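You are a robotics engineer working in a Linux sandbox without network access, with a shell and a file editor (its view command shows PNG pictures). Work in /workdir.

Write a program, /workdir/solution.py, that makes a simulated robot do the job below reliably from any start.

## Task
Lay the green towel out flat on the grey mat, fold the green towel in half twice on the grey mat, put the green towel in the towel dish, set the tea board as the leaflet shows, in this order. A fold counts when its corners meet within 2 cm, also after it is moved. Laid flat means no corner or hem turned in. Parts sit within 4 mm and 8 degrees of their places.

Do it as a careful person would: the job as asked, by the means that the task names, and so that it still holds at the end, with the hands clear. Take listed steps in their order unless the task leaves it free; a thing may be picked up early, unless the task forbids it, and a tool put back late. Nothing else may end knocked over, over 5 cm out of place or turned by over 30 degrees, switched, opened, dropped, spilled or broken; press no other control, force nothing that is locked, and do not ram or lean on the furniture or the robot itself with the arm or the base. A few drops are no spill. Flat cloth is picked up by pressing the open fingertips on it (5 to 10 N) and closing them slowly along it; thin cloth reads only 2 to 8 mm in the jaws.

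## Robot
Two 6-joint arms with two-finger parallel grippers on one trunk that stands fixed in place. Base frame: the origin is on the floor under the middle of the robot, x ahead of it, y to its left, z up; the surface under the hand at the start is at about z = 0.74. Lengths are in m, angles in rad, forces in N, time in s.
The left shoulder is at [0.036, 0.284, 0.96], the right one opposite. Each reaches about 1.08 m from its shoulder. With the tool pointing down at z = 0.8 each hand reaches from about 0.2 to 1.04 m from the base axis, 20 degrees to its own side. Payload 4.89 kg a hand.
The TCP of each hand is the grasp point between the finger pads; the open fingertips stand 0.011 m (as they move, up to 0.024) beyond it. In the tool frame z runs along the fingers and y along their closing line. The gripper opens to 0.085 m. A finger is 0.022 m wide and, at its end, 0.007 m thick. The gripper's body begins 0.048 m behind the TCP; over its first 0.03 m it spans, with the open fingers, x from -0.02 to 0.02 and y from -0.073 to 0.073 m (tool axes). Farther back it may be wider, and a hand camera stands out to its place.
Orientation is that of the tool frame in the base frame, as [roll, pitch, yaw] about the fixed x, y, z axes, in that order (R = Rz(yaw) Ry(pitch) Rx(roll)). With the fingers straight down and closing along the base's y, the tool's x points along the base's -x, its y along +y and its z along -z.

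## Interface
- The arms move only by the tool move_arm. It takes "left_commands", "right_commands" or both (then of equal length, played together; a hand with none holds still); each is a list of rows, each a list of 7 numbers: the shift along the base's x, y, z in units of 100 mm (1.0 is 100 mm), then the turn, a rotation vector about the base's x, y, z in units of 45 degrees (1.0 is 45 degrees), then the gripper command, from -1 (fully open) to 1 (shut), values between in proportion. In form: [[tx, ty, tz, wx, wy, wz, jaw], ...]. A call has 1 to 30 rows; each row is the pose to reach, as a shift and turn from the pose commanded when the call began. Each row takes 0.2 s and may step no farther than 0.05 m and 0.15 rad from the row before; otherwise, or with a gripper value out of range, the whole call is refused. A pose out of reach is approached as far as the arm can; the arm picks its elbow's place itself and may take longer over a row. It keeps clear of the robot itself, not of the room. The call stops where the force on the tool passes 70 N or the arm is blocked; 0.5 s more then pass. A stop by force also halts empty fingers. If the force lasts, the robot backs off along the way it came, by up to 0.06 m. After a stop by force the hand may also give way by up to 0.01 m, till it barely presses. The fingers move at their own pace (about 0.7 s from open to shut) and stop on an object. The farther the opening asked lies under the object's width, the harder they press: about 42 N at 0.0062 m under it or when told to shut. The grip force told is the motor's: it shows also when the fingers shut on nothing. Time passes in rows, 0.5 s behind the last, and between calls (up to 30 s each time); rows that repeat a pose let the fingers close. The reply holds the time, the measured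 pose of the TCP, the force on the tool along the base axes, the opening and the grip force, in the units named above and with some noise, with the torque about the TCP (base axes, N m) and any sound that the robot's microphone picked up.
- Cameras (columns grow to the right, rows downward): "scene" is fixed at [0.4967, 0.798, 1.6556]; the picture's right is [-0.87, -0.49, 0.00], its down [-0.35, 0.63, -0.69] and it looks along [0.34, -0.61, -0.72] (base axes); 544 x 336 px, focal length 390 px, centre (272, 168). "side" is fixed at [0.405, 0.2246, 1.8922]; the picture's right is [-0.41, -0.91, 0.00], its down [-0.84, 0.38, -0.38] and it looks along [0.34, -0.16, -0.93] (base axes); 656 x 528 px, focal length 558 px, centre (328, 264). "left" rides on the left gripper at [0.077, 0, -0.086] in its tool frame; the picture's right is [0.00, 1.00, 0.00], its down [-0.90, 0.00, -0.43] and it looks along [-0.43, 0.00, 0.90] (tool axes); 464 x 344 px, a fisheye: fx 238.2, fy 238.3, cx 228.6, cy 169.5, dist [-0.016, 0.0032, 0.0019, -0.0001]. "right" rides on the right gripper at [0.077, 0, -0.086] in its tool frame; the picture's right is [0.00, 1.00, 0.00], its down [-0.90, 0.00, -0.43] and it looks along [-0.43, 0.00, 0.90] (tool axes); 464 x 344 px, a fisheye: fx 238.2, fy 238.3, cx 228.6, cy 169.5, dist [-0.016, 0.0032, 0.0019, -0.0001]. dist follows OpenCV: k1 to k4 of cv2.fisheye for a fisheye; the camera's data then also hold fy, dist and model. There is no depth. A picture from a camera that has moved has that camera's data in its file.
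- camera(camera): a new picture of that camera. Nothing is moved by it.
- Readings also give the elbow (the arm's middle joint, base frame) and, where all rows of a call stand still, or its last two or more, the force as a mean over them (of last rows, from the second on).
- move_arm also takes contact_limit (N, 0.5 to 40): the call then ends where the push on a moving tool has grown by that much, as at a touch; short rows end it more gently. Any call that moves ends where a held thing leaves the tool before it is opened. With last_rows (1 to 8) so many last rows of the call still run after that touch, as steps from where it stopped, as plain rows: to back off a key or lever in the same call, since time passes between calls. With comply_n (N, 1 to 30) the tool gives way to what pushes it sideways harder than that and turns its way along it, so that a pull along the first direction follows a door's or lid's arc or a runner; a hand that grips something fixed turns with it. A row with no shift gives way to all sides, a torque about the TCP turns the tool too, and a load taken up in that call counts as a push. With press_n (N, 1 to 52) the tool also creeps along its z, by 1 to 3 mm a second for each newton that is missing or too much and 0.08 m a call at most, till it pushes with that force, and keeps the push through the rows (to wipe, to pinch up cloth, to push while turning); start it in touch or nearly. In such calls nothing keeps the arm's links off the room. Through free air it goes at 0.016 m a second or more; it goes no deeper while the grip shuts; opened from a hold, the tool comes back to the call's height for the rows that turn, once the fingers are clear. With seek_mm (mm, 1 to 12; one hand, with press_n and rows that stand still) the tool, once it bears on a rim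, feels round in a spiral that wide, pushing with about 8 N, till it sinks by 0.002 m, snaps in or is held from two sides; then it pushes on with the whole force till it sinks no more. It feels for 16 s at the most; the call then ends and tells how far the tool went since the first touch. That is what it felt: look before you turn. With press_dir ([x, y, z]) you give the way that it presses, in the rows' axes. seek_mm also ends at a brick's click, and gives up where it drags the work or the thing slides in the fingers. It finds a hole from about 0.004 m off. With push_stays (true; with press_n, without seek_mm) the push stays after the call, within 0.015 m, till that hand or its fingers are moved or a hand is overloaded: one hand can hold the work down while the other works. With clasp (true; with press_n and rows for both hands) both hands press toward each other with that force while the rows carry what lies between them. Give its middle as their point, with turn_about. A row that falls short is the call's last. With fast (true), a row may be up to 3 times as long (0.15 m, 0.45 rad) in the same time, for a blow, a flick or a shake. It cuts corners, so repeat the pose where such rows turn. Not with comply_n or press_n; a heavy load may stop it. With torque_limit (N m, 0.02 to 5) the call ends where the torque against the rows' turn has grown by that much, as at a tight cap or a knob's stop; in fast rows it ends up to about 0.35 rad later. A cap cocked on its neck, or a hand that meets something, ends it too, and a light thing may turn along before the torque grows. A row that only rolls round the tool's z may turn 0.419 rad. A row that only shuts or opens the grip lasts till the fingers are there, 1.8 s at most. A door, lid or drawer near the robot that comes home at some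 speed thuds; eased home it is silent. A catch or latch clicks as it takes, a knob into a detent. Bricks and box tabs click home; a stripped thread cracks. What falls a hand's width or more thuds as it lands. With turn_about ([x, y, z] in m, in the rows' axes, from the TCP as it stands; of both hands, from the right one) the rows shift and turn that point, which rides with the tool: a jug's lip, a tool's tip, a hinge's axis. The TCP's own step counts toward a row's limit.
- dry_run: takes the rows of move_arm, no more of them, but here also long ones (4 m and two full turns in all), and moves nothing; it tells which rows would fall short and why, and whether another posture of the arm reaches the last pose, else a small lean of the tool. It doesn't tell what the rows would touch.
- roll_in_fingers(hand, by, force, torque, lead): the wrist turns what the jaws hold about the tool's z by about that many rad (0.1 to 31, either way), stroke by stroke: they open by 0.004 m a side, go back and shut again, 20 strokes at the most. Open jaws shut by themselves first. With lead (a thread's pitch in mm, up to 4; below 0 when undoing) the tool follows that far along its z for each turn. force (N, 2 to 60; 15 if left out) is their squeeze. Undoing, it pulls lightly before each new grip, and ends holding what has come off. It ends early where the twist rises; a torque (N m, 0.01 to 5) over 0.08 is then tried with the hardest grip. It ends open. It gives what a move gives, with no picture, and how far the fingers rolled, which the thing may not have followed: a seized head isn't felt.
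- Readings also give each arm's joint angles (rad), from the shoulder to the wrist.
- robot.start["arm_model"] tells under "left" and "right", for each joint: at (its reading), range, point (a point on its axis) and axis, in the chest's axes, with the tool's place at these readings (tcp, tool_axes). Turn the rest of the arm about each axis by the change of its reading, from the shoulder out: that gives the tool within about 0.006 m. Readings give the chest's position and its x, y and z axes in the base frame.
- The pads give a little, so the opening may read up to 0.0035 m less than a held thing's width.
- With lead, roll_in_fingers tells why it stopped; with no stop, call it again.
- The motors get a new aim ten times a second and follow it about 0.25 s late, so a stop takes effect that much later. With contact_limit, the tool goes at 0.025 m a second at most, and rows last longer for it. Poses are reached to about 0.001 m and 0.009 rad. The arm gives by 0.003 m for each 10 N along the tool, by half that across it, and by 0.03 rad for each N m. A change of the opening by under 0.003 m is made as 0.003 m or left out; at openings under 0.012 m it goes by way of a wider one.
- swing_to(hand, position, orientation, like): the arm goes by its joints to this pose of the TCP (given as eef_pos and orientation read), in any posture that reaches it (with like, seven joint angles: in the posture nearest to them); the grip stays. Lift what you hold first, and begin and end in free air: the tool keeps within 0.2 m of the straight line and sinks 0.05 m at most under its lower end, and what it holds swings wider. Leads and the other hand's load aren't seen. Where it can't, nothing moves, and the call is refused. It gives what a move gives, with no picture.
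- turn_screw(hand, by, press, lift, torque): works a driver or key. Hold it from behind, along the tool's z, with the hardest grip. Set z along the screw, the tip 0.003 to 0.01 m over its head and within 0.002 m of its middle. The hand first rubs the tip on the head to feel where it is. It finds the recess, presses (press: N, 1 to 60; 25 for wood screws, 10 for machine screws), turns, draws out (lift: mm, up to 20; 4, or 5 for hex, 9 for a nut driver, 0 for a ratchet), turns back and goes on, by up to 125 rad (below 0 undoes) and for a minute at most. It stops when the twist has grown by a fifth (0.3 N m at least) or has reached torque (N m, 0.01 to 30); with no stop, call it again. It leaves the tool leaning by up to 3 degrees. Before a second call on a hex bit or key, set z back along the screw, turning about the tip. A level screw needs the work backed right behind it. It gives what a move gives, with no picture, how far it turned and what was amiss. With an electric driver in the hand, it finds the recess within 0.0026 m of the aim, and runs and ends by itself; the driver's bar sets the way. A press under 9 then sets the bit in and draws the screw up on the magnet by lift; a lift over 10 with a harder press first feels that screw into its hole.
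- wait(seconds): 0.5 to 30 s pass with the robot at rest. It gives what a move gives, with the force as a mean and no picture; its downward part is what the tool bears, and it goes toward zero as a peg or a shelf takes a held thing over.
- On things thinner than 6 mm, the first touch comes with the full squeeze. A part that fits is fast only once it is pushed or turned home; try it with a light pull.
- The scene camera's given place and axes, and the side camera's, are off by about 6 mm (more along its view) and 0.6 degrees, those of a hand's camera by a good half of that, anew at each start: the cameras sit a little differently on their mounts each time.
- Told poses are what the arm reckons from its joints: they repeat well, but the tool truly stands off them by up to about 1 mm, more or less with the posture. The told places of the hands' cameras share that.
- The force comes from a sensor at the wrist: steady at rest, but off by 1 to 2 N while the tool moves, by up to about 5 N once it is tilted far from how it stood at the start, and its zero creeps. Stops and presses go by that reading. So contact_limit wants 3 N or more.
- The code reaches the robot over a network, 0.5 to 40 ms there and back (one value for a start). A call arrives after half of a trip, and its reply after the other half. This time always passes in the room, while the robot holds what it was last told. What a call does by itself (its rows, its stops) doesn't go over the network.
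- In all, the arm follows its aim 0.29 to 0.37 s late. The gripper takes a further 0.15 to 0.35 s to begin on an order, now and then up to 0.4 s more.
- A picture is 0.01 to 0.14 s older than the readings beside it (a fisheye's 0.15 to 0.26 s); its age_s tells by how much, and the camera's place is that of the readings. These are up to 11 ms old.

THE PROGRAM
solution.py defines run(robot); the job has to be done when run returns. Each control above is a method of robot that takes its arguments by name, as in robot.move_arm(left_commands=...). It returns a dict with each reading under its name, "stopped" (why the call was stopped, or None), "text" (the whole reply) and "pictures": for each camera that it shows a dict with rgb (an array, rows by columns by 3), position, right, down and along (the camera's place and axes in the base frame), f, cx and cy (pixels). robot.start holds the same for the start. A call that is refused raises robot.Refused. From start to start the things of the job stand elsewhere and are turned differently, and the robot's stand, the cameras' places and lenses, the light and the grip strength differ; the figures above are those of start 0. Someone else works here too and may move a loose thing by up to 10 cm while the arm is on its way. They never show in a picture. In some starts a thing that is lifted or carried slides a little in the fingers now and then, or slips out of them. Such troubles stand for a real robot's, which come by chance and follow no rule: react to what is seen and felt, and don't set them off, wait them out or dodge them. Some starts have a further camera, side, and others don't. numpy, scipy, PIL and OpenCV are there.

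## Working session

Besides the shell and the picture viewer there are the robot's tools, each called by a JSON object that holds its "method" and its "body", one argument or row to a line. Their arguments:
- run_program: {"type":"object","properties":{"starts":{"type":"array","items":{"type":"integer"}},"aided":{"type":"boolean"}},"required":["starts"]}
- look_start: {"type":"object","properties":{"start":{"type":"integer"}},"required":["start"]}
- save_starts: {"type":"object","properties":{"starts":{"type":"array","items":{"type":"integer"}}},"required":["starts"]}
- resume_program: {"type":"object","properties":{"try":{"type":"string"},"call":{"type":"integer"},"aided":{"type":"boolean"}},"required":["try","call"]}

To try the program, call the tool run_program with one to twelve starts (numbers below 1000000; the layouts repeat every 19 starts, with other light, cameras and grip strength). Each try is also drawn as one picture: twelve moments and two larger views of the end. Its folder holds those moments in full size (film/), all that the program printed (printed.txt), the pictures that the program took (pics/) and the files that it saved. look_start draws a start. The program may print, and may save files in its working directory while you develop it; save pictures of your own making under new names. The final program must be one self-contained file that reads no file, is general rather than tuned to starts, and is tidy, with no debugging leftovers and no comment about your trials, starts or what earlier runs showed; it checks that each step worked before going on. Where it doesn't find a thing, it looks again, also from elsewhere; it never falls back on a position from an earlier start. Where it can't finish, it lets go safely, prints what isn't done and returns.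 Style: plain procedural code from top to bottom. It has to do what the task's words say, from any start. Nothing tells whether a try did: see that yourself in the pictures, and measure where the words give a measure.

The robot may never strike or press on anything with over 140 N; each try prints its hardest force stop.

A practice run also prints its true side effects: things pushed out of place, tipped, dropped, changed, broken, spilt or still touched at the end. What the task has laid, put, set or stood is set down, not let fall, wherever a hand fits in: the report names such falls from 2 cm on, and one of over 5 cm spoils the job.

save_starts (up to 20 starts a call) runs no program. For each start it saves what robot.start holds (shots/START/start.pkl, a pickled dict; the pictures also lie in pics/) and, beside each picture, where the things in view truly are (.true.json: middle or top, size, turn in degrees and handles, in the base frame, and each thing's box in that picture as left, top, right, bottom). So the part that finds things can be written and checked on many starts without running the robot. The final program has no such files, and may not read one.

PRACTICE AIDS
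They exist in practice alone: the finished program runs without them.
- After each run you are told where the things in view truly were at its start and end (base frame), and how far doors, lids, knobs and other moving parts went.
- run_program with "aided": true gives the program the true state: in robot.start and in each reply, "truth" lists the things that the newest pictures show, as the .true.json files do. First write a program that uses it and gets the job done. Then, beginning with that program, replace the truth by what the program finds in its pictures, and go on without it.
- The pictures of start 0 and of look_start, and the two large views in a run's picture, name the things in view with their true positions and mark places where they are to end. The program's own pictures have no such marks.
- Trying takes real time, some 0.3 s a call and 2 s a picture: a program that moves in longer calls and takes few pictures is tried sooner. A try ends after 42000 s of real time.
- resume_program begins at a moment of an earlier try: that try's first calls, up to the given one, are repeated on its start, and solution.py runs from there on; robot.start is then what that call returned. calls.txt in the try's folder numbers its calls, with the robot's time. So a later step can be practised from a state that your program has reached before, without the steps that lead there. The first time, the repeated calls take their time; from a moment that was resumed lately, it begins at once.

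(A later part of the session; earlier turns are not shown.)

```bash
cd /workdir && cat dev/fl.py
```

```text
def on_mat(x, y, z=0.0):
    """A place given from the mat's middle, with its height over the mat."""
    return S["mat"] + [x, y, TOP + z]


def survey(name=""):
    """The towel's outline as the left hand sees it from over the mat."""
    for y in (0, -0.05):
        go("left", above("left", 0.86), (on_mat(-0.11, y, 0.35), point(0, 0.1), 0.085), hold=2)
        rim = outline(shot("left", name), S["mat"])
        if rim is not None:
            return rim
    raise Trouble("the green towel does not lie on the mat")


def parking(h):
    """The waypoints that take a hand out of the other one's way."""
    return [above(h, 0.86), (on_mat(-0.3, 0.15, 0.38), point(-0.1, 0.5)) if h == "left" else (on_mat(-0.27, -0.42, 0.22), point(0.7, 0.3))]


def locate_mat():
    """Finds the mat, and learns from its edges how both hand cameras sit on their mounts."""
    S["fix"] = {h: np.zeros(6) for h in HANDS}
    move(left=above("left", 1.09), right=above("right", 1.12))
    for y in (0.35, 0.1, 0.6):
        go("left", (V(0.72, y, 1.09), point(0, 0.12), 0.085), hold=2)
        pics = [shot("left", "cal")]
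        found = find_mat(pics[0], V(0.8, y))
        if found:
            break
    else:
        raise Trouble("the grey mat was not found")
    S["mat"] = found[0]
    for x, y, spin in ((-0.04, 0.05, -1.5), (-0.12, 0.1, 0.0), (-0.12, -0.1, 0.0), (-0.04, -0.05, 1.5)):
        go("left", (on_mat(x, y, 0.22), tool(spin)), hold=3)
        pics.append(shot("left", "cal"))
    S["fix"]["left"], S["mat"], yaw = calibrate(pics, *found, 0.05)
    go("left", *parking("left"))
    pics = []
    for x, y, z, spin in ((-0.17, -0.16, 0.33, 0.7), (-0.14, -0.15, 0.2, 2.2), (-0.1, -0.2, 0.2, -0.8)):
        go("right", tips("right", on_mat(x, y, z), spin, 0.085, level=0), hold=2)
        pics.append(shot("right", "cal"))
    S["fix"]["right"] = calibrate(pics, S["mat"], yaw, 0.002)[0]
    board = find_board(pics[-1], on_mat(-0.1, -0.3))
    S["edge"] = S["mat"][1] - MAT / 2 + 0.015
    if board:
        S["edge"] = max(S["edge"], board[0][1] + abs(V(np.sin(board[1]), np.cos(board[1]))) @ BOARD / 2 + 0.03)
    S["front"], S["side"] = S["mat"][0] - 0.243, S["mat"][1] - 0.68
    S["lane"] = max(min(S["mat"][1] - 0.03, 0.4), S["edge"] - 0.008 + TOWEL / 2)


def pressing(force):
    return dict(press_n=force, press_dir=[0, 0, -1])


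def stand(jobs, opening, force=7, height=0.08):
    """The open fingertips are set down and levelled till both press. A job is their middle, closing direction and the tool's axes."""
    rise = dict.fromkeys(jobs, 0.0)

    def aim(h, height=0.0):
        middle, out, R = jobs[h]
        R = turn(np.cross(UP, out), rise[h] / (opening + 0.007)) @ R
        behind = lifted(R[:, 2]) * max(0, height - 0.01) / R[2, 2]
        return over(lifted(middle, TOP + height) + behind, R, opening), R, opening

    move(**{h: [aim(h, height), aim(h, 0.025)] for h in jobs}, hold=3)
    free = {h: wrench(h) for h in jobs}
    move(**{h: [aim(h, 0.01), aim(h, 0.003)] for h in jobs}, contact_limit=6)
    for _ in range(6):
        move(**{h: (None, aim(h)[1]) for h in jobs}, hold=3, **pressing(force))
        push = {h: (wrench(h)[0] - free[h][0])[2] for h in jobs}
        share = {h: (free[h][1] - wrench(h)[1]) @ np.cross(UP, jobs[h][1]) / max(2, push[h]) / (opening / 2 + 0.0035) for h in jobs}
        log("   share", *["%s %.2f F%.1f rise%.1f z%.4f lean%.2f" % (h[0], share[h], push[h], rise[h] * 1000, fingertips(h)[2], np.arccos(-pose(h)[1][2, 2])) for h in jobs])
        if all(push[h] > 0.65 * force and abs(share[h]) < 0.55 for h in jobs):
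            break
        for h in jobs:
            rise[h] -= 0.0006 * np.clip(share[h], -1, 1) * (push[h] > 0.5 * force)


def gather(hands, opening, force=7, lift=0.03, advance=None):
    """The fingertips close slowly while they press, at first advancing, and lift the ridge of cloth that rises between them."""
    move(**{h: [(pose(h)[0] + (advance[h] * min(1, (opening - w) / 0.02) if advance else 0), None, w)
                for w in np.linspace(opening, 0, int(opening / 0.004) + 1)[1:]] for h in hands}, hold=2, **pressing(force))
    move(**{h: above(h, pose(h)[0][2] + lift) for h in hands})
    log("RESULT", {h[0]: width(h) for h in hands})


def pinch(jobs, opening, force=7, lift=0.03):
    stand(jobs, opening, force)
    gather(list(jobs), opening, force, lift)


def grip(h, middle, out, yaw, least=0.0, spare=0.02):
    """A job for pinch, with the fingers as upright as the reach allows; at its limit they are turned a little, to stay level."""
    toward = np.sign(np.sin(2 * (heading(h, middle) - yaw)))
    for skew in np.arange(0, 0.55, 0.05):
        R = upright(h, lifted(middle, TOP), yaw + toward * skew, spare=spare, least=least)
        if abs(R[2, 1]) < 1e-6:
            break
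    return middle, turn(UP, toward * skew) @ out, R


def holds(h):
    return S["jaw"][h] == 0 and width(h) > 0.0005


def over_heap(h, place):
    """The tool's axes for a pinch at that place. The right hand leans so that its forearm stays over this table."""
    if h == "left":
        return upright(h, place, heading(h, place), spare=0.03, least=0.1)
    lean = 0.15
    while lean < 0.5 and links(h, place, point(-1.1, lean))["end"][1] < S["side"] + 0.02:
        lean += 0.03
    R = point(-1.1, lean)
    while lean < 0.7 and not feasible(h, over(place, R, 0.04), R, 0.03):
        lean += 0.03
        R = point(-0.6, lean)
    return R


def lift_heap(h):
    """The hand pinches the towel well inside its rim, if it lies on that hand's part of the table."""
    place, half = (on_mat(0, -0.08), 0.33) if h == "left" else (on_mat(0.1, -0.55), 0.25)
    go(h, above(h, 1.1), (lifted(place, 1.1) + [-0.1, 0.06, 0], tool(0, 0.25), 0.085), hold=2)
    for attempt in range(9):
        mask = towel_mask(shot(h, "heap"), place, half, TOP + 0.01)
        depth = ndimage.distance_transform_edt(mask) if mask is not None else np.zeros((1, 1))
        inner = np.argwhere(depth > min(30 + 3 * attempt, max(20, depth.max() - 3)))[:, ::-1] * 0.001 + place[:2] - half
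        inner = inner[inner[:, 0] > S["front"] + 0.02]
        if not len(inner):
            break
        found = lifted(inner[np.argmin(np.linalg.norm(inner - S["mat"][:2], axis=1) if h == "left" else inner @ flat(-0.45)[:2])], TOP)
        moved, place, R = np.linalg.norm(found - place), found, over_heap(h, found)
        log("heap", h, found, moved)
        if moved < 0.03 and pose(h)[0][2] < 1.0:
            pinch({h: (place, R[:, 1], R)}, 0.04, lift=0.1)
            if width(h) > 0.0019 - 0.0001 * attempt:
                return True
            go(h, at_height(h, TOP + 0.04), (None, None, 0.04), hold=3)
        go(h, (place - 0.2 * R[:, 2] + [0, 0.01, 0], R, 0.085), hold=2)
    go(h, above(h, 1.1), *parking(h)[1:])
    return False


def pick_up():
    """The hands look for the towel in turn, the left one first once it has been handled. It ends up hanging from the right one."""
    h = next((h for h in (HANDS if S["handled"] else HANDS[::-1]) if lift_heap(h)), None)
    if h is None:
        raise Trouble("the green towel was not found or could not be picked up")
    S["handled"] = True
    if h == "right":
        go("right", above("right", 1.03), (on_mat(-0.01, -0.45, 0.48), point(0.3, 0.9)),
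           (on_mat(-0.07, -0.22, 0.62), point(heading("right", on_mat(-0.07, -0.22)), 1.35)))
    else:
        go("left", above("left", 1.15))
        hang_from_left()
        catch_lowest("right", 0.55, 1.7)
        pass_over("right")


def withdraw(hands=HANDS):
    """The open fingers rise slowly off the towel, and the right hand makes way."""
    move(**{h: above(h, min(pose(h)[0][2], 0.83) + 0.03) for h in hands}, step=0.01)
    move(**{h: above(h, 0.86) for h in hands})
    if "right" in hands:
        go("right", *parking("right"))


def put_down():
    """The hands draw apart and back, and whatever one still holds of the towel is lowered onto the mat."""
    keeper = next((h for h in HANDS if holds(h) and (pose(h)[0][2] > 0.8 or pose(h)[0][0] < S["front"] + 0.03)), None)
    free = [h for h in HANDS if h != keeper]
    move(**{h: (None, None, max(0.05, S["jaw"][h])) for h in free}, hold=3)
    move(**{h: above(h, 0.8) for h in HANDS}, step=0.01)
    if np.linalg.norm((pose("left")[0] - pose("right")[0])[:2]) < 0.35:
        move(**{h: aside(h) for h in HANDS}, step=0.025)
    for h in free:
        go(h, *parking(h))
    if keeper:
        go(keeper, at_height(keeper, max(1.25, pose(keeper)[0][2]), 0.03), *[tips(keeper, on_mat(-0.08, -0.1, z), heading(keeper, S["mat"]), least=0.2) for z in (0.5, 0.03)])
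        go(keeper, (None, None, 0.05), hold=3)
        withdraw([keeper])
        go(keeper, *parking(keeper))


def catch_lowest(h, head, lean):
    """The hand takes the lowest tip of the towel that hangs from the other. Gives the length that hung."""
    other = HANDS[h == "left"]
    for attempt in range(4):
        top, pics = fingertips(other), []
        for swing in (-0.5, 0.0, 0.5):
            go(h, (lifted(top, 1.14) - 0.16 * flat(head + swing), point(head + swing, 1.2), 0.07), hold=2 + 12 * (not pics))
            pics.append(shot(h, "hang"))
        tip = hanging_tip(pics, top)
        if not holds(other) or tip is None and top[2] < 1.37:
            raise Trouble("the towel fell")
        if tip is None:
            go(other, at_height(other, pose(other)[0][2] + 1.35 - top[2]), step=0.03)
            continue
        log("TIP", h[0], tip.round(3), "len %.3f" % (top[2] - tip[2]), *([(tip - S["own"][np.argmin(np.linalg.norm(S["own"] - tip, axis=1))]).round(3), "lowest", S["own"][:, 2].min()] if "own" in S else []))
        change = np.clip(top[2] + 1.11 - tip[2], 1.34, 1.55) - top[2]
        if abs(change) > 0.015:
            go(other, at_height(other, pose(other)[0][2] + change), step=0.03)
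            if abs(change) > 0.09:
                continue
            tip = tip + fingertips(other) - top
        aim, slope = tip + 0.008 * UP, lean
        while slope > 1.4 and not feasible(h, aim - 0.1 * unit(point(head, slope)[:, 2] + flat(head)), point(head, slope)):
            slope -= 0.05
        R = point(head, slope)
        go(h, (aim - 0.1 * unit(R[:, 2] + flat(head)), R), (aim - 0.05 * R[:, 2],), (aim - 0.004 * R[:, 2],))
        go(h, (None, None, 0.0)); say("corner")
        if holds(h):
            return fingertips(other)[2] - tip[2]
        snap(h, "missed")
        go(h, (None, None, 0.07), (aim - 0.13 * flat(head),), hold=2)
    raise Trouble("no corner of the hanging towel could be caught")


def hang_from_left():
    p, R = pose("right")
    high = V(S["mat"][0] - 0.13, 0.6 * S["mat"][1] + 0.01, 1.5)
    move(left=[(lifted(high, 1.3) + [0, 0.04, 0], point(0.0, 1.2, 2.5)), (high, point(0.25, 1.14, 2.85))],
         right=[(p - 0.1 * R[:, 2] - [0, 0.03, 0],), (lifted(high, 1.14) - 0.18 * flat(0.1), point(0.1, 1.2), 0.07)])


def pass_over(keeper):
    """Both hands come level with the towel slack between them, and the other one lets go."""
    apart = max(0.17, 0.8 * np.linalg.norm(pose("left")[0] - pose("right")[0])) * V(0.15, -0.99, 0)
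    if keeper == "left":
        p = on_mat(-0.07, -0.06, 0.5)
        move(left=(p, point(-0.3, 1.5, 1.4)), right=(p + apart, point(0.5, 1.2)))
    else:
        p = on_mat(-0.07, -0.24, 0.58)
        move(left=(p - apart, point(0.0, 1.2, 2.0)), right=(p, point(heading("right", p), 1.35)))
    go(HANDS[keeper == "left"], (None, None, 0.07))
    if keeper == "right":
        p, R = pose("left")
        go("left", (p - 0.1 * R[:, 2],), (on_mat(-0.26, -0.05, 0.4), point(-0.3, 1.2)))


def take_diagonal():
    """Starting from the right hand's hold, the hands take the lowest tip in turn until they hold opposite corners."""
    for _ in range(4):
        catch_lowest("left", -0.3, 2.0)
        pass_over("left")
        hang_from_left()
        if catch_lowest("right", 0.55, 1.7) > 1.17 * TOWEL:
            return
        pass_over("right")
    raise Trouble("the towel did not hang out by a corner")


def cloth_frame(along, normal, bend):
    """The tool's axes when the cloth leaves the jaws along that line, bent by that much from the fingers."""
    t = V(-np.sin(bend), 0, -np.cos(bend))
    return np.c_[along, normal, np.cross(along, normal)] @ np.c_[t, [0, 1, 0], np.cross(t, [0, 1, 0])].T


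def lay_triangle():
    """The towel is laid doubled along its diagonal, its free corners away from the robot; the right hand keeps its corner."""
    (pl, Rl), (pr, Rr) = pose("left"), pose("right")
    span = np.linalg.norm(pl - pr) - 0.01
    along, ahead = flat(1.36), flat(1.36 - np.pi / 2)

    def both(forward, height, pitch, span, rise=0.0):
        p = on_mat(-0.2, -0.22, 0.06 + height) + ahead * forward
        normal = -UP * np.cos(pitch) - ahead * np.sin(pitch)
        return (p + along * span + rise * UP, cloth_frame(-along, -normal, 1.75)), (p, cloth_frame(along, normal, 1.7))

    left, right = both(0.24, 0.26, 0.15, span)
    ways = dict(left=[], right=[])
    for t in (0.25, 0.5, 0.75, 1.0):
        middle = (pl + pr) / 2 * (1 - t) + (left[0] + right[0]) / 2 * t
        half = unit(unit(pl - pr) * (1 - t) + along * t) * span / 2
        ways["left"].append((middle + half, between("left", (pl, Rl, 0), (*left, 0), t)[1]))
        ways["right"].append((middle - half, between("right", (pr, Rr, 0), (*right, 0), t)[1]))
    move(**ways)
    way = [both(*w, span + 0.02, rise) for *w, rise in
           ((0.24, 0.19, 0.35, 0), (0.17, 0.13, 0.55, 0), (0.02, 0.01, 0.85, 0.03), (0, 0, 0.85, 0.04))]
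    move(left=[w[0] for w in way], right=[w[1] for w in way], step=0.03); say("triangle")
    p, R = pose("left")
    go("left", (p - 0.03 * along,), (None, None, 0.05), (None,), (None,), (p - 0.05 * R[:, 2] + 0.06 * UP,))


def take_apex():
    """The left hand pinches the upper one of the triangle's two free corners."""
    for attempt in range(3):
        apex = max(vertices(survey("triangle")), key=lambda v: v["p"] @ flat(1.36 - np.pi / 2), default=None)
        if apex is None or not holds("right"):
            break
        hem = -apex["before"]
        inward = np.cross(UP, hem)
        middle = apex["p"] - hem * (0.018 + 0.008 * attempt) + inward * (0.031 + 0.004 * attempt)
        yaw = angle(hem) if hem[1] > -0.3 else angle(-hem)
        pinch({"left": grip("left", middle, inward, yaw)}, 0.04)
        if width("left") > 0.0038:
            raise Trouble("both free corners were pinched at once")
        if holds("left"):
            return
    raise Trouble("the towel's free corner could not be pinched")


def lay_sheet():
    """The towel, held by two neighbouring corners, is set down at its far hem and laid toward the robot.

    The held hem is let go beyond the table's edge, where it hangs out straight; the right hand waits till enough is seen to lie on the mat.
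    """
    far = V(S["front"] + TOWEL - 0.04, S["lane"] - TOWEL / 2 + 0.03, TOP)

    def both(back, height, span):
        t = np.clip((0.3 - height) / 0.28, 0, 1)
        p = far + [-back, 0, height]
        return {"left": (p + [0, span, 0.004 * t], tool(np.pi / 2, 0.35 + 0.3 * t)),
                "right": (p + [0.01 * t, 0, 0], point(0.68, 1.3 - 0.6 * min(1, 1.3 * t), -2.05 + 0.45 * t))}

    def apart():
        return np.linalg.norm((pose("left")[0] - pose("right")[0])[:2])

    move(**{h: [above(h, 1.0), w] for h, w in both(0.05, 0.35, min(TOWEL - 0.06, apart())).items()})
    go("left", (pose("left")[0] + [0, 0.06, 0],), contact_limit=3.5, step=0.02); say("stretched")
    span = apart() - 0.006
    log("span", span, far)
    move(**both(0, 0.325, span), step=0.02, hold=7)
    snap("left", "sheet")
    way = [both(back, height, span) for back, height in ((0.005, 0.295), (0.11, 0.19), (0.21, 0.09), (0.275, 0.04), (0.318, 0.005))]
    move(**{h: [w[h] for w in way] for h in HANDS}, step=0.025); say("laid")
    snap("left", "laid")
    for h in HANDS:
        if h == "right":
            far_corners(survey("spread"))
        go(h, (None, None, 0.04), hold=4)
        go(h, (pose(h)[0] - 0.05 * pose(h)[1][:, 2],), step=0.015)
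    go("right", (lifted(pose("right")[0], 0.84) - [0, 0.08, 0],), parking("right")[1])


def far_corners(rim):
    """The right and the left far corner of the towel, which has to lie spread out."""
    tops = extremes(rim)[1:3]
    if np.linalg.norm(tops[0] - tops[1]) < 0.8 * TOWEL or tops[:, 0].min() < S["front"] + 0.13:
        raise Trouble("the towel did not come down spread out")
    return tops


def walk_on():
    """Tugs at the two far corners in turn draw the towel onto the mat and smooth it. Gives its corners."""
    goals = np.array([V(S["mat"][0] + 0.12, S["lane"] + side * TOWEL / 2, 0) for side in (-1, 1)])
    for _ in range(14):
        rim = survey("walk")
        tops = far_corners(rim)
        lag, drift = (goals - tops)[:, 0], (goals - tops)[:, 1].mean()
        k = lag.argmax()
        if lag[k] < 0.009:
            break
        stroke, side = min(lag[k] + 0.004, np.ptp(lag) + 0.032, 0.065), 2 * k - 1
        way = V(stroke, side * 0.25 * stroke + np.clip(drift, -0.25 * stroke, 0.25 * stroke), 0)
        log("   walk", k, "lag %.3f %.3f" % tuple(lag), "hem %.3f" % np.linalg.norm(tops[0] - tops[1]), way.round(3))
        tug(tops[k] - [0.03, side * 0.043, 0], way)
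    corners, sides, blunt = measure(rim)
    log("FLAT", sides.round(3), "blunt %.3f" % blunt, (corners.mean(0) - S["mat"]).round(3), angle(corners[1] - corners[0]).round(2))
    if sides.min() < TOWEL - 0.014 or blunt > 0.014 or abs(corners - S["mat"]).max() > MAT / 2 + 0.008:
        raise Trouble("the towel does not lie flat on the mat")
    return corners


def tug(start, way, force=11, opening=0.04):
    """The left hand's parted fingertips press on the cloth and slide it along."""
    down = dict(press_n=force, press_dir=[0, 0, -1])
    R = upright("left", lifted(start + way, TOP), 0.0, spare=0.02)
    go("left", *[resting(lifted(start, TOP + z), R, opening) for z in (0.07, 0.015)], hold=1)
    go("left", resting(lifted(start, TOP + 0.003), R, opening), step=0.008)
    go("left", (None,), hold=2, **down)
    go("left", (pose("left")[0] + way,), step=min(0.01, np.linalg.norm(way) / 2.9), hold=1, **down)


def measure(rim):
    """The corners of an outline's rectangle, its two sides, and how far the outline keeps from the worst corner."""
    corners = box(rim)
    return corners, np.linalg.norm(corners[[1, 3]] - corners[0], axis=1), max(np.linalg.norm(rim - c[:2], axis=1).min() for c in corners)
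```

```bash
cd /workdir && cat dev/see.py; cat mk.sh
```

```text
def plan_view(pic, centre, half, z, res=0.001):
    """The picture laid onto the plane z: columns run along x and rows along y, from centre - half."""
    ticks = np.arange(-half, half, res)
    X, Y = np.meshgrid(centre[0] + ticks, centre[1] + ticks)
    uv = project(pic, np.stack([X, Y, np.full_like(X, z)], -1)).astype(np.float32)
    return cv2.remap(pic["rgb"].astype(np.float32), uv[..., 0], uv[..., 1], cv2.INTER_LINEAR)


def sample(image, uv):
    """The image's values at these pixel places; zero outside it."""
    at = [uv[..., 1], uv[..., 0]]
    if image.ndim == 2:
        return ndimage.map_coordinates(image.astype(np.float32), at, order=1)
    return np.stack([sample(image[..., k], uv) for k in range(3)], -1)


def balanced(view):
    """Colours relative to the pale table top, which makes up the brightest part of a plan view. Burnt-out colours are filled up."""
    light, burnt = view.sum(-1), view > 247

    def brightest(where):
        low, high = np.percentile(light[where], [85, 97])
        return np.median(view[where & (light >= low) & (light <= high)], 0)

    tint = brightest((light > 30) & ~burnt.any(-1))
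    view = view / (tint * (brightest(light > 30) / tint).max())
    return np.where(burnt, view.max(-1, keepdims=True), view)


def find_rectangle(mask, centre, half, res, size, yaws):
    """Middle, yaw and fit (up to 1) of the rectangle of that size that the mask fills best while it leaves its rim free."""
    reach = int((np.hypot(*size) / 2 + 0.02) / res)
    X, Y = np.meshgrid(*[np.arange(-reach, reach + 1) * res] * 2)
    best = (None, 0.0, -1.0)
    for yaw in yaws:
        out = np.maximum(abs(X * np.cos(yaw) + Y * np.sin(yaw)) - size[0] / 2, abs(Y * np.cos(yaw) - X * np.sin(yaw)) - size[1] / 2)
        parts = ((out < 0, 0.5), ((out < 0) & (out > -0.014), 0.5), ((out >= 0) & (out < 0.014), -0.7))
        kernel = sum(part * weight / part.sum() for part, weight in parts)
        _, fit, _, at = cv2.minMaxLoc(cv2.filter2D(mask.astype(np.float32), -1, kernel, borderType=cv2.BORDER_CONSTANT))
        if fit > best[2]:
            best = (V(*(np.array(at) * res + centre[:2] - half), 0), yaw, fit)
    return best


def find_mat(pic, centre):
    r, g, b = np.moveaxis(balanced(plan_view(pic, centre, 0.55, TOP, 0.004)), -1, 0)
    greys = [(g > 0.3) & (g < 0.88) & (b > cool * r) & (b < 1.4 * r) & (abs(g - r) < 0.12 * g) for cool in (0.95, 1.0, 1.04, 1.08)]
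    middle, yaw, fit = max((find_rectangle(grey, centre, 0.55, 0.004, (MAT, MAT), np.arange(-0.2, 0.21, 0.04)) for grey in greys), key=lambda found: found[2])
    log("mat", middle, yaw, fit)
    return (middle, yaw) if fit > 0.6 else None


def find_dish(pic, centre):
    r, g, b = np.moveaxis(balanced(plan_view(pic, centre, 0.3, TOP + 0.017, 0.002)), -1, 0)
    wood = (r > 1.1 * g) & ((g < 0.35) | (r * b > 1.05 * g * g))
    middle, yaw, fit = find_rectangle(wood, centre, 0.3, 0.002, (DISH, DISH), np.arange(-0.78, 0.78, 0.03))
    log("dish", middle, yaw, fit)
    return (middle, yaw) if fit > 0.45 else None


def find_board(pic, centre):
    r, g, b = np.moveaxis(balanced(plan_view(pic, centre, 0.3, TOP + 0.017, 0.002)), -1, 0)
    wood = (r > 1.1 * g) & (b < 0.78 * g) & (g > 0.35)
    middle, yaw, fit = find_rectangle(wood, centre, 0.3, 0.002, BOARD, np.arange(0, np.pi, 0.04))
    log("board", middle, yaw, fit)
    return (middle, yaw) if fit > 0.4 else None


def mat_edges(pic, middle, yaw, search):
    """Pixels on the mat's four edges, with the number of the edge that each lies on."""
    found = []
    across = np.arange(-search, search, 0.0005)
    for k in range(4):
        out = flat(yaw + k * np.pi / 2)
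        points = (lifted(middle, TOP) + np.linspace(-0.19, 0.19, 40)[:, None, None] * np.cross(UP, out)
                  + (MAT / 2 + across)[:, None] * out)
        pixels = project(pic, points)
        for uv, rgb in zip(pixels, sample(pic["rgb"], pixels)):
            light = rgb.mean(1)
            dark, pale = rgb[:8].mean(0) + 1, rgb[-8:].mean(0) + 1
            ratio = dark / pale
            if 0.45 < ratio.mean() < 0.8 and np.ptp(ratio) < 0.12 and light.min() > 0.85 * dark.mean() > 30:
                i = np.argmax(ndimage.gaussian_filter1d(light, 3, order=1))
                if 8 < i < len(across) - 9:
                    found.append((*uv[i], k))
    return np.array(found).reshape(-1, 3)


def corrected(pic, fix):
    """The picture with its camera shifted and turned on its mount."""
    right, down, along = Rot.from_rotvec(fix[3:6]).as_matrix() @ axes(pic)
    return dict(pic, position=pic["position"] + fix[:3] @ axes(pic), right=right, down=down, along=along)


def calibrate(pics, middle, yaw, doubt):
    """How a hand's camera sits on its mount and where the mat lies, from views of the mat's edges and a guess with that doubt."""
    x = guess = np.r_[np.zeros(6), middle[:2], yaw, MAT / 2]
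    leeway = np.r_[[0.003] * 3, [0.006] * 3, doubt, doubt, 2 * doubt, 0.001]
    for search in (0.022, 0.012):
        edges = [mat_edges(corrected(pic, x), x[6:8], x[8], search) for pic in pics]
        if sum(map(len, edges)) < 100:
            raise Trouble("too little of the mat's edge was seen")

        def errors(x):
            out = [(x - guess) / leeway]
            for pic, e in zip(pics, edges):
                points = on_plane(corrected(pic, x), e[:, :2], TOP)
                normal = np.stack([np.cos(x[8] + e[:, 2] * np.pi / 2), np.sin(x[8] + e[:, 2] * np.pi / 2)], 1)
                far = np.linalg.norm(points - pic["position"], axis=1)
                out.append(np.arcsinh((((points[:, :2] - x[6:8]) * normal).sum(1) - x[9]) / (0.001 * far)) / 6)
            return np.concatenate(out)

        x = optimize.least_squares(errors, x, x_scale=0.003).x
    log("calibrated", (x[:6] * 1000).round(1), x[6:].round(4), [len(e) for e in edges], np.median(abs(errors(x))).round(2))
    return x[:6], V(x[6], x[7], 0), x[8]


def greenness(rgb):
    r, g, b = np.moveaxis(np.asarray(rgb, np.float32), -1, 0)
    return np.minimum(g - r, g - b) / (g + r + 8)


def towel_mask(pic, centre, half, z):
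    """The largest green patch of a plan view."""
    mask = greenness(cv2.GaussianBlur(plan_view(pic, centre, half, z), (0, 0), 1.2)) > 0.015
    labels, count = ndimage.label(ndimage.binary_opening(mask, np.ones((3, 3))))
    sizes = np.bincount(labels.ravel())[1:]
    return ndimage.binary_fill_holes(labels == 1 + np.argmax(sizes)) if count and sizes.max() > 4000 else None


def outline(pic, centre, z=TOP + 0.002, half=0.36):
    """The towel's outline on the table as points 1 mm apart, anticlockwise."""
    mask = towel_mask(pic, centre, half, z)
    if mask is None:
        return None
    c = cv2.findContours(mask.astype(np.uint8), cv2.RETR_EXTERNAL, cv2.CHAIN_APPROX_NONE)[0][0][:, 0].astype(float)
    if cv2.contourArea(c.astype(np.float32), True) < 0:
        c = c[::-1]
    c = np.mean([np.roll(c, k, 0) for k in range(-2, 3)], 0)
    s = np.r_[0, np.cumsum(np.linalg.norm(np.roll(c, -1, 0) - c, axis=1))]
    c = np.stack([np.interp(np.arange(0, s[-1]), s[:-1], c[:, k], period=s[-1]) for k in (0, 1)], 1)
    return c * 0.001 + np.asarray(centre)[:2] - half


def line(points):
    """Middle and direction (from the first to the last point) of a straight line through the points."""
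    m = points.mean(0)
    d = np.linalg.svd(points - m, full_matrices=False)[2][0]
    return m, d * np.sign(d @ (points[-1] - points[0]))


def meet(a, b):
    t = np.linalg.solve(np.c_[a[1], -b[1]], b[0] - a[0])
    return a[0] + a[1] * t[0]


def vertices(rim, arm=45):
    """Outward corners of an outline: place, the directions of both sides away from it, and their angle."""
    a, b = rim - np.roll(rim, 14, 0), np.roll(rim, -14, 0) - rim
    bend = np.arctan2(a[:, 0] * b[:, 1] - a[:, 1] * b[:, 0], (a * b).sum(1))
    peak = np.max([np.roll(bend, k) for k in range(-14, 15)], 0)
    out = []
    for i in np.flatnonzero((bend == peak) & (bend > 0.5)):
        before, after = (line(rim[(i + k * np.arange(8, arm)) % len(rim)]) for k in (-1, 1))
        opening = np.arccos(np.clip(before[1] @ after[1], -1, 1))
        p = meet(before, after) if 0.3 < opening < 2.6 else rim[i]
        out.append(dict(p=lifted(p), before=lifted(before[1]), after=lifted(after[1]), angle=opening))
    return out


def box(rim):
    """Corners of the rectangle that fits an outline: near right, far right, far left, near left."""
    yaw = np.radians((cv2.minAreaRect((rim * 1000).astype(np.float32))[2] + 45) % 90 - 45)
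    sides = []
    for k in range(4):
        out = flat(yaw + (k - 1) * np.pi / 2)[:2]
        depth, along = rim @ out, rim @ [-out[1], out[0]]
        near = (depth > depth.max() - 0.03) & (along > along.min() + 0.025) & (along < along.max() - 0.025)
        sides.append((out * (np.median(depth[near]) if near.any() else depth.max()), V(-out[1], out[0])))
    return np.array([lifted(meet(sides[k - 1], sides[k])) for k in range(4)])


def extremes(rim):
    """The outline's own four corners, in the order of box."""
    corners = box(rim)
    ahead = angle(corners[1] - corners[0])
    return np.array([lifted(rim[np.argmax(rim @ flat(ahead + (k - 1.5) * np.pi / 2)[:2])]) for k in range(4)])


def hanging_tip(pics, top):
    """The lowest tip of the towel that hangs from top: the lowest part of the space that is green in all views."""
    ticks = np.arange(-0.15, 0.15, 0.004)
    grid = top + np.stack(np.meshgrid(ticks, ticks, -np.arange(0.04, 0.5, 0.004), indexing="ij"), -1)
    solid = np.ones(grid.shape[:3], bool)
    core = solid.copy()
    for pic in pics:
        rgb = cv2.GaussianBlur(pic["rgb"].astype(np.float32), (0, 0), 0.8)
        r, g, b = np.moveaxis(rgb / np.median((rgb + 1) / (rgb[..., 1:2] + 1), (0, 1)), -1, 0)
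        faint = np.minimum(2 * g - r - b, 2 * np.minimum(g - r, g - b) + 0.05 * g) > 0.05 * g + 0.25
        sure = ndimage.binary_opening(faint & (2 * g - r - b > 0.25 * g + 1), np.ones((3, 3)))
        faint = ndimage.binary_dilation(ndimage.binary_closing(faint, np.ones((5, 5))), iterations=2)
        core[core] = sample(sure, project(pic, grid[core])) > 0.5
        solid[solid] = sample(faint, project(pic, grid[solid])) > 0.4
    labels, count = ndimage.label(core, np.ones((3, 3, 3)))
    sizes = np.bincount(labels.ravel())[1:]
    if not count or sizes.max() < 100:
        return None
    core = np.isin(labels, 1 + np.flatnonzero(sizes > 0.1 * sizes.max()))
    points = grid[ndimage.binary_dilation(core, np.ones((3, 3, 3)), 12, solid)]
    low = points[np.argsort(points[:, 2])[:3]].mean(0)
    return lifted(points[(points[:, 2] < low[2] + 0.011) & (np.linalg.norm(points - low, axis=1) < 0.03)].mean(0), low[2])


def trace(strength):
    """The smooth path through an image, one column to each row, that gathers the most strength, and its mean strength."""
    bend = 0.6 * np.subtract.outer(*[np.arange(strength.shape[1])] * 2) ** 2
    total, back = strength[0], []
    for row in strength[1:]:
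        back.append((total - bend).argmax(1))
        total = row + (total - bend).max(1)
    path = [total.argmax()]
    for came in back[::-1]:
        path.append(came[path[-1]])
    return path[::-1], total.max() / len(strength)


def hem_lines(pic, place, ahead):
    """How far ahead of that place the towel ends, and how far within that the hem of its upper layer runs."""
    along, steps = np.linspace(-0.04, 0.04, 81), np.arange(-0.03, 0.012, 0.0003)

    def strip(offset, slope):
        points = lifted(place, TOP + 0.001) + along[:, None, None] * np.cross(UP, ahead) + (offset + steps + slope * along[:, None])[..., None] * ahead
        return sample(pic["rgb"], project(pic, points)) + 1

    end = 0.006
    for _ in range(2):
        drops = {slope: -ndimage.gaussian_filter1d(greenness(strip(end, slope)).mean(0), 3, order=1) for slope in np.arange(-0.12, 0.125, 0.01)}
        slope = max(drops, key=lambda slope: drops[slope].max())
        end += steps[drops[slope].argmax()]
    light, inner = ndimage.gaussian_filter(np.log(strip(end, slope).sum(-1)), (1.5, 2.2)), abs(steps + 0.015) < 0.011
    rise = np.roll(light, 5, 1) - light
    rise = (rise - ndimage.median_filter(rise, (1, 21)))[:, inner]
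    path, contrast = trace(np.minimum(rise / (np.median(abs(rise)) + 0.001), 8))
    bare = np.percentile(-steps[inner][path], 40) - 0.0008
    log("   hem end %.4f slope %.2f bare %.4f contrast %.1f" % (end, slope, bare, contrast))
    return end, bare * (contrast > 3.5)


def layer_edges(pic, tip, side, inward):
    """How far inward of the towel's tip its outline runs along that side, and how far the hem of its top layer."""
    steps = np.arange(-0.022, 0.04, 0.0003)
    rgb = sample(pic["rgb"], project(pic, tip + np.arange(0.007, 0.075, 0.001)[:, None, None] * side + steps[:, None] * inward)) + 1
    green = ndimage.binary_opening(greenness(ndimage.gaussian_filter(rgb, (1.5, 2.2, 0))) > 0.015, np.ones((1, 7)))
    edge = hem = ndimage.median_filter((green | (steps > 0.03)).argmax(1), 5)
    strength = np.clip(hem_strength(rgb), -2, 6) * (steps < 0.035)
    while True:
        path, contrast = trace(strength * (np.arange(len(steps)) > hem[:, None] + 7))
        if contrast < 4.1:
            return steps[edge[:16].min()], steps[hem[:6].max()]
        hem = np.array(path)


def hem_strength(rgb):
    """How clearly a strip of cloth grows lighter from column to column, as it does at the hem of a higher layer."""
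    light = ndimage.gaussian_filter(np.log(rgb.sum(-1)), (1.5, 2.1))
    rise = np.roll(light, -5, 1) - light
    rise = rise - ndimage.median_filter(rise, (1, 21))
    return rise / (np.median(abs(rise[:, rise.shape[1] // 2:])) + 0.001)


def splay(pic, corners, z):
    """How far apart the folded towel's loose corners seem. A lower layer that sticks out counts twice, as the one above it hides as much."""
    rim = outline(pic, corners[3], z, 0.12)
    if rim is None:
        raise Trouble("the folded towel was not seen")
    a, b = unit(corners[2] - corners[3]), unit(corners[0] - corners[3])
    tip = lifted(rim[np.argmin(rim @ (a + b)[:2])], z)
    (left, left_hem), (near, near_hem) = layer_edges(pic, tip, a, b), layer_edges(pic, tip, b, a)
    log("   splay left %.1f %.1f near %.1f %.1f" % tuple(1000 * V(left, left_hem, near, near_hem)))
    return np.hypot(left_hem - 2 * min(left, 0), near_hem - min(near, 0))
#!/bin/bash
cd /workdir; cat dev/lib.py dev/see.py dev/dbg.py "$@" > solution.py; python3 -m py_compile solution.py
```

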